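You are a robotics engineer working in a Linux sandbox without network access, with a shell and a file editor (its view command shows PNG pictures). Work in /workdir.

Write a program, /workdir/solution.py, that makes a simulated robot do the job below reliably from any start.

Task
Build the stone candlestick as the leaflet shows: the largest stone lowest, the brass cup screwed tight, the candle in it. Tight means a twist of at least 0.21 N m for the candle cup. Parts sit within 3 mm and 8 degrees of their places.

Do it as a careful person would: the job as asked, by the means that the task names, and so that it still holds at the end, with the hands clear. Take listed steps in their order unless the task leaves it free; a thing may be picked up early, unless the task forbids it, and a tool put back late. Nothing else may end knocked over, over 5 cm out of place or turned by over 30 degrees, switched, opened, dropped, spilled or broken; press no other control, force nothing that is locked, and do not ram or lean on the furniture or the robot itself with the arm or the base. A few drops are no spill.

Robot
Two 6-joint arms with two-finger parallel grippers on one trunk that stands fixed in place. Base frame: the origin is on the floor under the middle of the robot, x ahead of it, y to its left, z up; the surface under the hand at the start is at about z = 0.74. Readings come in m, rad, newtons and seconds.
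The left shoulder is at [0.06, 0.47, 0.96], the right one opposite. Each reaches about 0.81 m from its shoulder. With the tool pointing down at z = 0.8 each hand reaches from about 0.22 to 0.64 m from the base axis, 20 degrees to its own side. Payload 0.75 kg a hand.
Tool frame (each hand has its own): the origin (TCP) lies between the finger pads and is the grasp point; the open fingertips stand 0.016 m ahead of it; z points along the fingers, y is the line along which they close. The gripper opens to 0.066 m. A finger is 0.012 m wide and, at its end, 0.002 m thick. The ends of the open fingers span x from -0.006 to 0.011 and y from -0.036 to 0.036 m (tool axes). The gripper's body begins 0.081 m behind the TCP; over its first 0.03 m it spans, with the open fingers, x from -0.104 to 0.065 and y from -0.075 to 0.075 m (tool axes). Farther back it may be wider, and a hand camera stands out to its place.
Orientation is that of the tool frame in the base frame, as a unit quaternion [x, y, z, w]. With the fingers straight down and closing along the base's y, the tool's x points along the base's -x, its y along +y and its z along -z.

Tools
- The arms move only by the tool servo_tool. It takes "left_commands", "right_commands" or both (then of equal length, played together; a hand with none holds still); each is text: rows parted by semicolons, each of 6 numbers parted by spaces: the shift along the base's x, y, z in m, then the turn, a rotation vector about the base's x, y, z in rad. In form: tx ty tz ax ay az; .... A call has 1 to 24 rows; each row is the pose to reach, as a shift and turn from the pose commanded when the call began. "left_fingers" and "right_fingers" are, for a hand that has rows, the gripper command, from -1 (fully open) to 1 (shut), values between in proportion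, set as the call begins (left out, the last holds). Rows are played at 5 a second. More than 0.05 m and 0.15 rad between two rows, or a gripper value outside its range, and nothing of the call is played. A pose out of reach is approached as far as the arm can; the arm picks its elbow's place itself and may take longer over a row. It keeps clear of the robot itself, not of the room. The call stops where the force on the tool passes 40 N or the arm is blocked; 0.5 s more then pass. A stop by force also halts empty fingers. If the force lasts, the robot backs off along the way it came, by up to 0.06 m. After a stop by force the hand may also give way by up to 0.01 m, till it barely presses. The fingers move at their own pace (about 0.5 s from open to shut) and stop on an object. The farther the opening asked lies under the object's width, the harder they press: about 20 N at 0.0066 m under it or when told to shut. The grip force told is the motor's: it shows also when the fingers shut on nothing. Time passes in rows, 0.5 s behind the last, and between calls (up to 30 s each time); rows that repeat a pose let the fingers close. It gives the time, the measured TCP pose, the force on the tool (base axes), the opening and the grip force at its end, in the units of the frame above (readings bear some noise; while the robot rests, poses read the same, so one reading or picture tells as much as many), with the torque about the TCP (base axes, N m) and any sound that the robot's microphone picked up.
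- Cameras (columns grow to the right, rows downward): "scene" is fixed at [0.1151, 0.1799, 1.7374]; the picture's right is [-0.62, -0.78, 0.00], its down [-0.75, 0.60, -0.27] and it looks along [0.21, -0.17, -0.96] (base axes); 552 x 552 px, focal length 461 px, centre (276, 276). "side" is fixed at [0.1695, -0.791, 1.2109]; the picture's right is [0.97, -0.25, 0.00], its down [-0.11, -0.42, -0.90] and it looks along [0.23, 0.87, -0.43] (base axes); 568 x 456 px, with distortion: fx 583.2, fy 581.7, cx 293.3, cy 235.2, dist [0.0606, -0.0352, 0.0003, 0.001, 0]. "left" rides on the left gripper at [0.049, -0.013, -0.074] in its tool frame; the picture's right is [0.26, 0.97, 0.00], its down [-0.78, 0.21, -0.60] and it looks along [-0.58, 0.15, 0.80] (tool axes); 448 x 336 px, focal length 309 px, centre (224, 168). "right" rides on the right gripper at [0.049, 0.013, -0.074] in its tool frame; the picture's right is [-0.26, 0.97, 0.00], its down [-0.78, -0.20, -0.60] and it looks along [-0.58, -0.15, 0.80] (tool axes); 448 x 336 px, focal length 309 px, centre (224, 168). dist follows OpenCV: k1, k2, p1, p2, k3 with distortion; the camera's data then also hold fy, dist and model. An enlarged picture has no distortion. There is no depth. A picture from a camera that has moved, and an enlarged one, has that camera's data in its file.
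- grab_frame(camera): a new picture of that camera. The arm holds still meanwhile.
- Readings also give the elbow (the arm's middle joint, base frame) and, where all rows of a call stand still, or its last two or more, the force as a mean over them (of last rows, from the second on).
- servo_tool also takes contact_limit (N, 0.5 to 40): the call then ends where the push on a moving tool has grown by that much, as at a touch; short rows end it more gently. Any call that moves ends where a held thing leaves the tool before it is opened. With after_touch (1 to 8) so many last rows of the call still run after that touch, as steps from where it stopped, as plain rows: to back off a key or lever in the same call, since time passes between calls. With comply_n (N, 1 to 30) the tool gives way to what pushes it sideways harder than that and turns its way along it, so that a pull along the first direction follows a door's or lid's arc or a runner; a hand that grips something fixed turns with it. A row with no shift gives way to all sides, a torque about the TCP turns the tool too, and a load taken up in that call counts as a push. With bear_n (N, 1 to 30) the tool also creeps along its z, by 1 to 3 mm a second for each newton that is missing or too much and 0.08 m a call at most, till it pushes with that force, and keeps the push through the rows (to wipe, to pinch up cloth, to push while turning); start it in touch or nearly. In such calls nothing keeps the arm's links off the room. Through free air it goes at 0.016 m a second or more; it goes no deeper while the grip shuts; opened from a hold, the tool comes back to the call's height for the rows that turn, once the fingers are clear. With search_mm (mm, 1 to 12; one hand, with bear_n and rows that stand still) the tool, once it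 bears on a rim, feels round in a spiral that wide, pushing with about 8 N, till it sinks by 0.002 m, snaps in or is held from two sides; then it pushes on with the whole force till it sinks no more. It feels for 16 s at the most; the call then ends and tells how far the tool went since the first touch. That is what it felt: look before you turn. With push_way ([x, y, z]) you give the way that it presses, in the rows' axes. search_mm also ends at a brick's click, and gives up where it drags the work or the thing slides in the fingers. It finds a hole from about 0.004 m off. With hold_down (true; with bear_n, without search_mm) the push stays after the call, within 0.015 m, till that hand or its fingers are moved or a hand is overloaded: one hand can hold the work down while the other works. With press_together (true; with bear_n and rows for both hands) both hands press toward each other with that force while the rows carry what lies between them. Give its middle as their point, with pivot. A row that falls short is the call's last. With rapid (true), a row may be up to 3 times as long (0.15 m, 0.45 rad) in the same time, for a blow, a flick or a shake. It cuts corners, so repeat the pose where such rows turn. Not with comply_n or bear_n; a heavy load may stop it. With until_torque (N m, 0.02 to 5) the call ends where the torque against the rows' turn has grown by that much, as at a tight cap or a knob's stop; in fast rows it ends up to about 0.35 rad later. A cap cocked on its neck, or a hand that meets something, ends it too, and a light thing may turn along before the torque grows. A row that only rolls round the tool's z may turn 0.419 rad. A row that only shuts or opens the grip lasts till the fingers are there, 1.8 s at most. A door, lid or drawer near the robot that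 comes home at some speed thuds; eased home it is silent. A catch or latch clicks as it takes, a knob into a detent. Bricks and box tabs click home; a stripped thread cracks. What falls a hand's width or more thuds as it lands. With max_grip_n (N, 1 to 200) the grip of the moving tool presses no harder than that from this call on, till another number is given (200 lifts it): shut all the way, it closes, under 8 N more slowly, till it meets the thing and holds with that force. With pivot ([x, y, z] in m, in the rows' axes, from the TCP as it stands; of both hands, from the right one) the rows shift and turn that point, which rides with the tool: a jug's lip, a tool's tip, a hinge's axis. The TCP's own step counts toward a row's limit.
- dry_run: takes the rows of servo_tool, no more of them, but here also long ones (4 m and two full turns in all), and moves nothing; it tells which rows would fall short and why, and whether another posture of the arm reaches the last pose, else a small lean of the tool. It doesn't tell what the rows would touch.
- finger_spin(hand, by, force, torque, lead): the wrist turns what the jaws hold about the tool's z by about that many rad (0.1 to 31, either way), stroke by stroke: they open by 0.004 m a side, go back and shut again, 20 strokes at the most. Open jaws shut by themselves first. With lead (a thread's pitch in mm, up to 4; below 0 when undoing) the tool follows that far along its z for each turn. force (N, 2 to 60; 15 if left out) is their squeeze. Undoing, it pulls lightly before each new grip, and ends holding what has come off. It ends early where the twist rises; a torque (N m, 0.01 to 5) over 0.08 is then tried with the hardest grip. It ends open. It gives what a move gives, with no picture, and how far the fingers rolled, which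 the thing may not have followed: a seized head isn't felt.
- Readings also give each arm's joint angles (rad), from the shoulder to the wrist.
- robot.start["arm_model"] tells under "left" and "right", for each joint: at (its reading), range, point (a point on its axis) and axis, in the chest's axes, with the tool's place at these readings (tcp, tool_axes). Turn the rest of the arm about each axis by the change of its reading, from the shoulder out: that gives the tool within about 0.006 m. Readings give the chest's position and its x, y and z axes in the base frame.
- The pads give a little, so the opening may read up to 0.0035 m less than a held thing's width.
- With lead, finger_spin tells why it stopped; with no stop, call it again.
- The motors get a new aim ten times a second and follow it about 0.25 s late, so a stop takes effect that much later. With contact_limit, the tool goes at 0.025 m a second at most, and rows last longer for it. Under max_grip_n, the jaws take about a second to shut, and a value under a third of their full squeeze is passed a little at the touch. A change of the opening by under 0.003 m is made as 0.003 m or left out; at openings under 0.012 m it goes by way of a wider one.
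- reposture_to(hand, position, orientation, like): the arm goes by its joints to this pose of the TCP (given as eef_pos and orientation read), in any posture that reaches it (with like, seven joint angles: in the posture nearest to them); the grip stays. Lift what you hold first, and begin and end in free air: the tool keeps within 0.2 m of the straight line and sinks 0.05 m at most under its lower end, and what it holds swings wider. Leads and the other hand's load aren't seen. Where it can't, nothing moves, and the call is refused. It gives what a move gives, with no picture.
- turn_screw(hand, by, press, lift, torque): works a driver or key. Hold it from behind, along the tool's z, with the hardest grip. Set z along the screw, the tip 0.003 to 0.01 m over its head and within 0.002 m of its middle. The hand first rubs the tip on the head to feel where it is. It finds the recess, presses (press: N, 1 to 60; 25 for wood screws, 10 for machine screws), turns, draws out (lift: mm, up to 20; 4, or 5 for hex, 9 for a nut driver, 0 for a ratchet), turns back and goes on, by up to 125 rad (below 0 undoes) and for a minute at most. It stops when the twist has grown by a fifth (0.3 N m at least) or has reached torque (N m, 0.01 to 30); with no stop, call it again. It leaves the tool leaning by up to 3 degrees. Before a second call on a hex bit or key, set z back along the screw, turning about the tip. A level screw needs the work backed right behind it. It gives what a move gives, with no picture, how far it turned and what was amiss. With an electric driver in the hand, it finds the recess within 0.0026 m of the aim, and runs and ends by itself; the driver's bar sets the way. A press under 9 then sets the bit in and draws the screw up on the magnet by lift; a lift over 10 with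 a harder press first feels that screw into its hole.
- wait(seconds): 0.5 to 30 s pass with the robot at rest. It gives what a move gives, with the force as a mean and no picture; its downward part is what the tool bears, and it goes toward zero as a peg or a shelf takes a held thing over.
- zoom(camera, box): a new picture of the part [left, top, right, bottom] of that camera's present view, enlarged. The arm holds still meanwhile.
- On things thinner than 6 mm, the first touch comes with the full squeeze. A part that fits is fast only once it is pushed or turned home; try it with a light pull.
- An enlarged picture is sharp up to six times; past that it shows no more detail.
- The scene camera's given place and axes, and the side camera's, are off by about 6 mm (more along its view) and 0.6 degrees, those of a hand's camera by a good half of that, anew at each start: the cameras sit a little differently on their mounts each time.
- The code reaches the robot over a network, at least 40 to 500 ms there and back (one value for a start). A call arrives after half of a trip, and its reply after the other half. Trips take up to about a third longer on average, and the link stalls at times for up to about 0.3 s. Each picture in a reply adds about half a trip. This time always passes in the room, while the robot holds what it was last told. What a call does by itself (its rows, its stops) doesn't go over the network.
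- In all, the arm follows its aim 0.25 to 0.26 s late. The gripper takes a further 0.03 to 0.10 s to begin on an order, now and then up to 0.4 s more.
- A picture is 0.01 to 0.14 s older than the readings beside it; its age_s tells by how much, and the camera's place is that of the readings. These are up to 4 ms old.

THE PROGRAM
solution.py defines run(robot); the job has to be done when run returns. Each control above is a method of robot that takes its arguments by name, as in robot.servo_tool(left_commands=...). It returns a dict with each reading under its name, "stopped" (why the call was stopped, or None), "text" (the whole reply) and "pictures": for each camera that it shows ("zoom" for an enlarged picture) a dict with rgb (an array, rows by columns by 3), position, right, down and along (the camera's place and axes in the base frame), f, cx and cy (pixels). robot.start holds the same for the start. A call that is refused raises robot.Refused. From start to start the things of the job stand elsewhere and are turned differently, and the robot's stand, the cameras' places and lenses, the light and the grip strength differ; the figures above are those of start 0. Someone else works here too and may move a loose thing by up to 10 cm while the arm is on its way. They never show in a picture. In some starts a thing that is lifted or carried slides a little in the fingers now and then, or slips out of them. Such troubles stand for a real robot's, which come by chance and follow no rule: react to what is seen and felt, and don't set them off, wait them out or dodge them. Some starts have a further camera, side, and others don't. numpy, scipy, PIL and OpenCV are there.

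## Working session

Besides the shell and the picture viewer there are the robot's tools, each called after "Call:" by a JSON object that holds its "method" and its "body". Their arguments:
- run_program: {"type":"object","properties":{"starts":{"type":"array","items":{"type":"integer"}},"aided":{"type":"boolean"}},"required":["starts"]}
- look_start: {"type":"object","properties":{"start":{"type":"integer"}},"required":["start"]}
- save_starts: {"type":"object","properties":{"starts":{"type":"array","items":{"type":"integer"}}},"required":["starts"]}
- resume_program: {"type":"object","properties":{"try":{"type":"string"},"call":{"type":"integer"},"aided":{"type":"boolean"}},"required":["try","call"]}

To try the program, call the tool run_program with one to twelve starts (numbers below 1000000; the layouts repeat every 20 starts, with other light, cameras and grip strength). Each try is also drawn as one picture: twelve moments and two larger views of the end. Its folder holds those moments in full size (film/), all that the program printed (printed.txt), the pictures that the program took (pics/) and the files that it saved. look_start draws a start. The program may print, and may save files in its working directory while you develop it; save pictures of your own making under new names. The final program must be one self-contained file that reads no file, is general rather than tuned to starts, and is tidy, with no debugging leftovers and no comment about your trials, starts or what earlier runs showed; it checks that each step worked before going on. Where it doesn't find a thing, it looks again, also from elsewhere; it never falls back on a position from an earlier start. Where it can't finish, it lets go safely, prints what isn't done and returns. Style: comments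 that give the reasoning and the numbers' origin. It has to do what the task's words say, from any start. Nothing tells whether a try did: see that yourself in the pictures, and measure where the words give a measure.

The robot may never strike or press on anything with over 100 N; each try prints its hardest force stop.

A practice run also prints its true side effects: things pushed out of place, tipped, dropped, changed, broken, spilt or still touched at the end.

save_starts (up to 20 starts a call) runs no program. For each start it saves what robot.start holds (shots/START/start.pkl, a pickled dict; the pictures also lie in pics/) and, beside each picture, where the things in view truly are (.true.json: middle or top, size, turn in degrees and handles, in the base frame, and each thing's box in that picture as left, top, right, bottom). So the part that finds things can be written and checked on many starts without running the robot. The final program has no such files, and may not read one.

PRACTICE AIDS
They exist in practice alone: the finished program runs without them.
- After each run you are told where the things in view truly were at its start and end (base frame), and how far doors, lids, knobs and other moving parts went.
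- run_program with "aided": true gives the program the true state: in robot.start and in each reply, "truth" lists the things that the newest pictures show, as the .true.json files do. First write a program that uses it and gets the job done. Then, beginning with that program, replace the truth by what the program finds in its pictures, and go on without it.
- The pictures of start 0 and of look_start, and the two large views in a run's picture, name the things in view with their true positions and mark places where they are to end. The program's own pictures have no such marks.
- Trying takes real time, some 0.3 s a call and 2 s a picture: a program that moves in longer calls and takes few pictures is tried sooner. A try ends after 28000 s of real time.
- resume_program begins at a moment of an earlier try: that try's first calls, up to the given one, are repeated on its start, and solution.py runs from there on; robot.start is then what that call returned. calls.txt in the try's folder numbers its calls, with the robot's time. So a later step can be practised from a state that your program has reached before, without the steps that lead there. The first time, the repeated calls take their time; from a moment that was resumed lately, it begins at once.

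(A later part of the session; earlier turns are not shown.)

View /tmp/a.png

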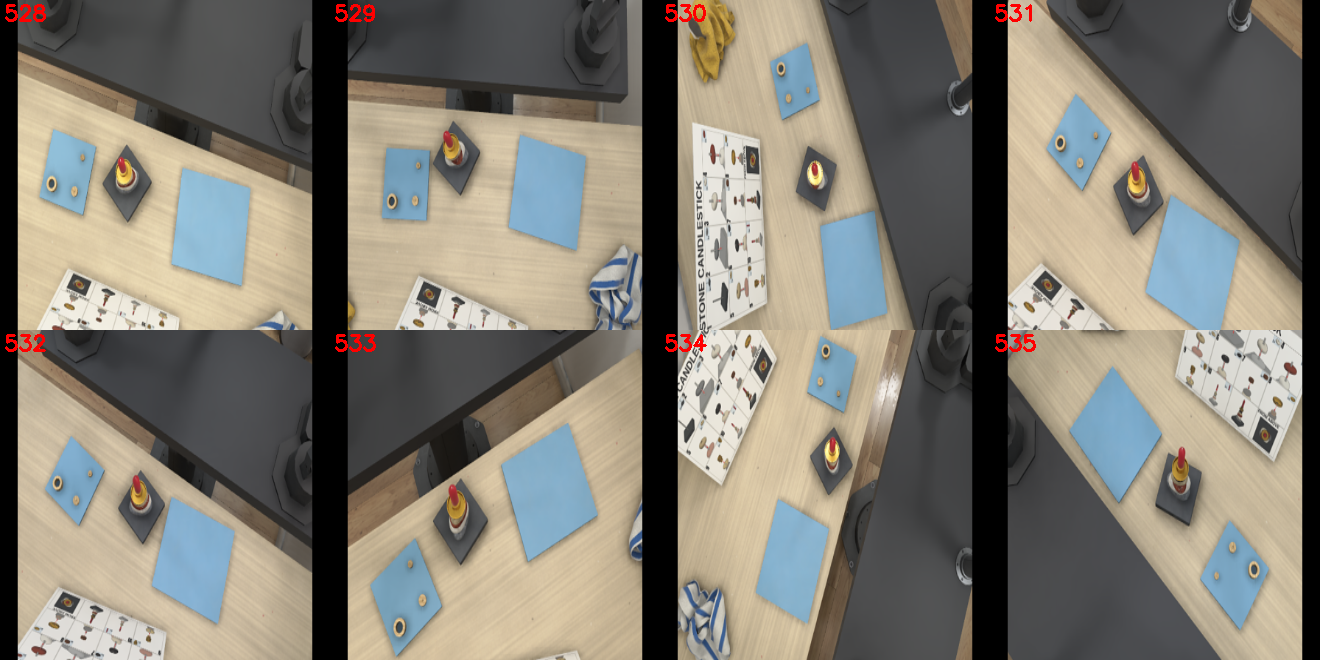

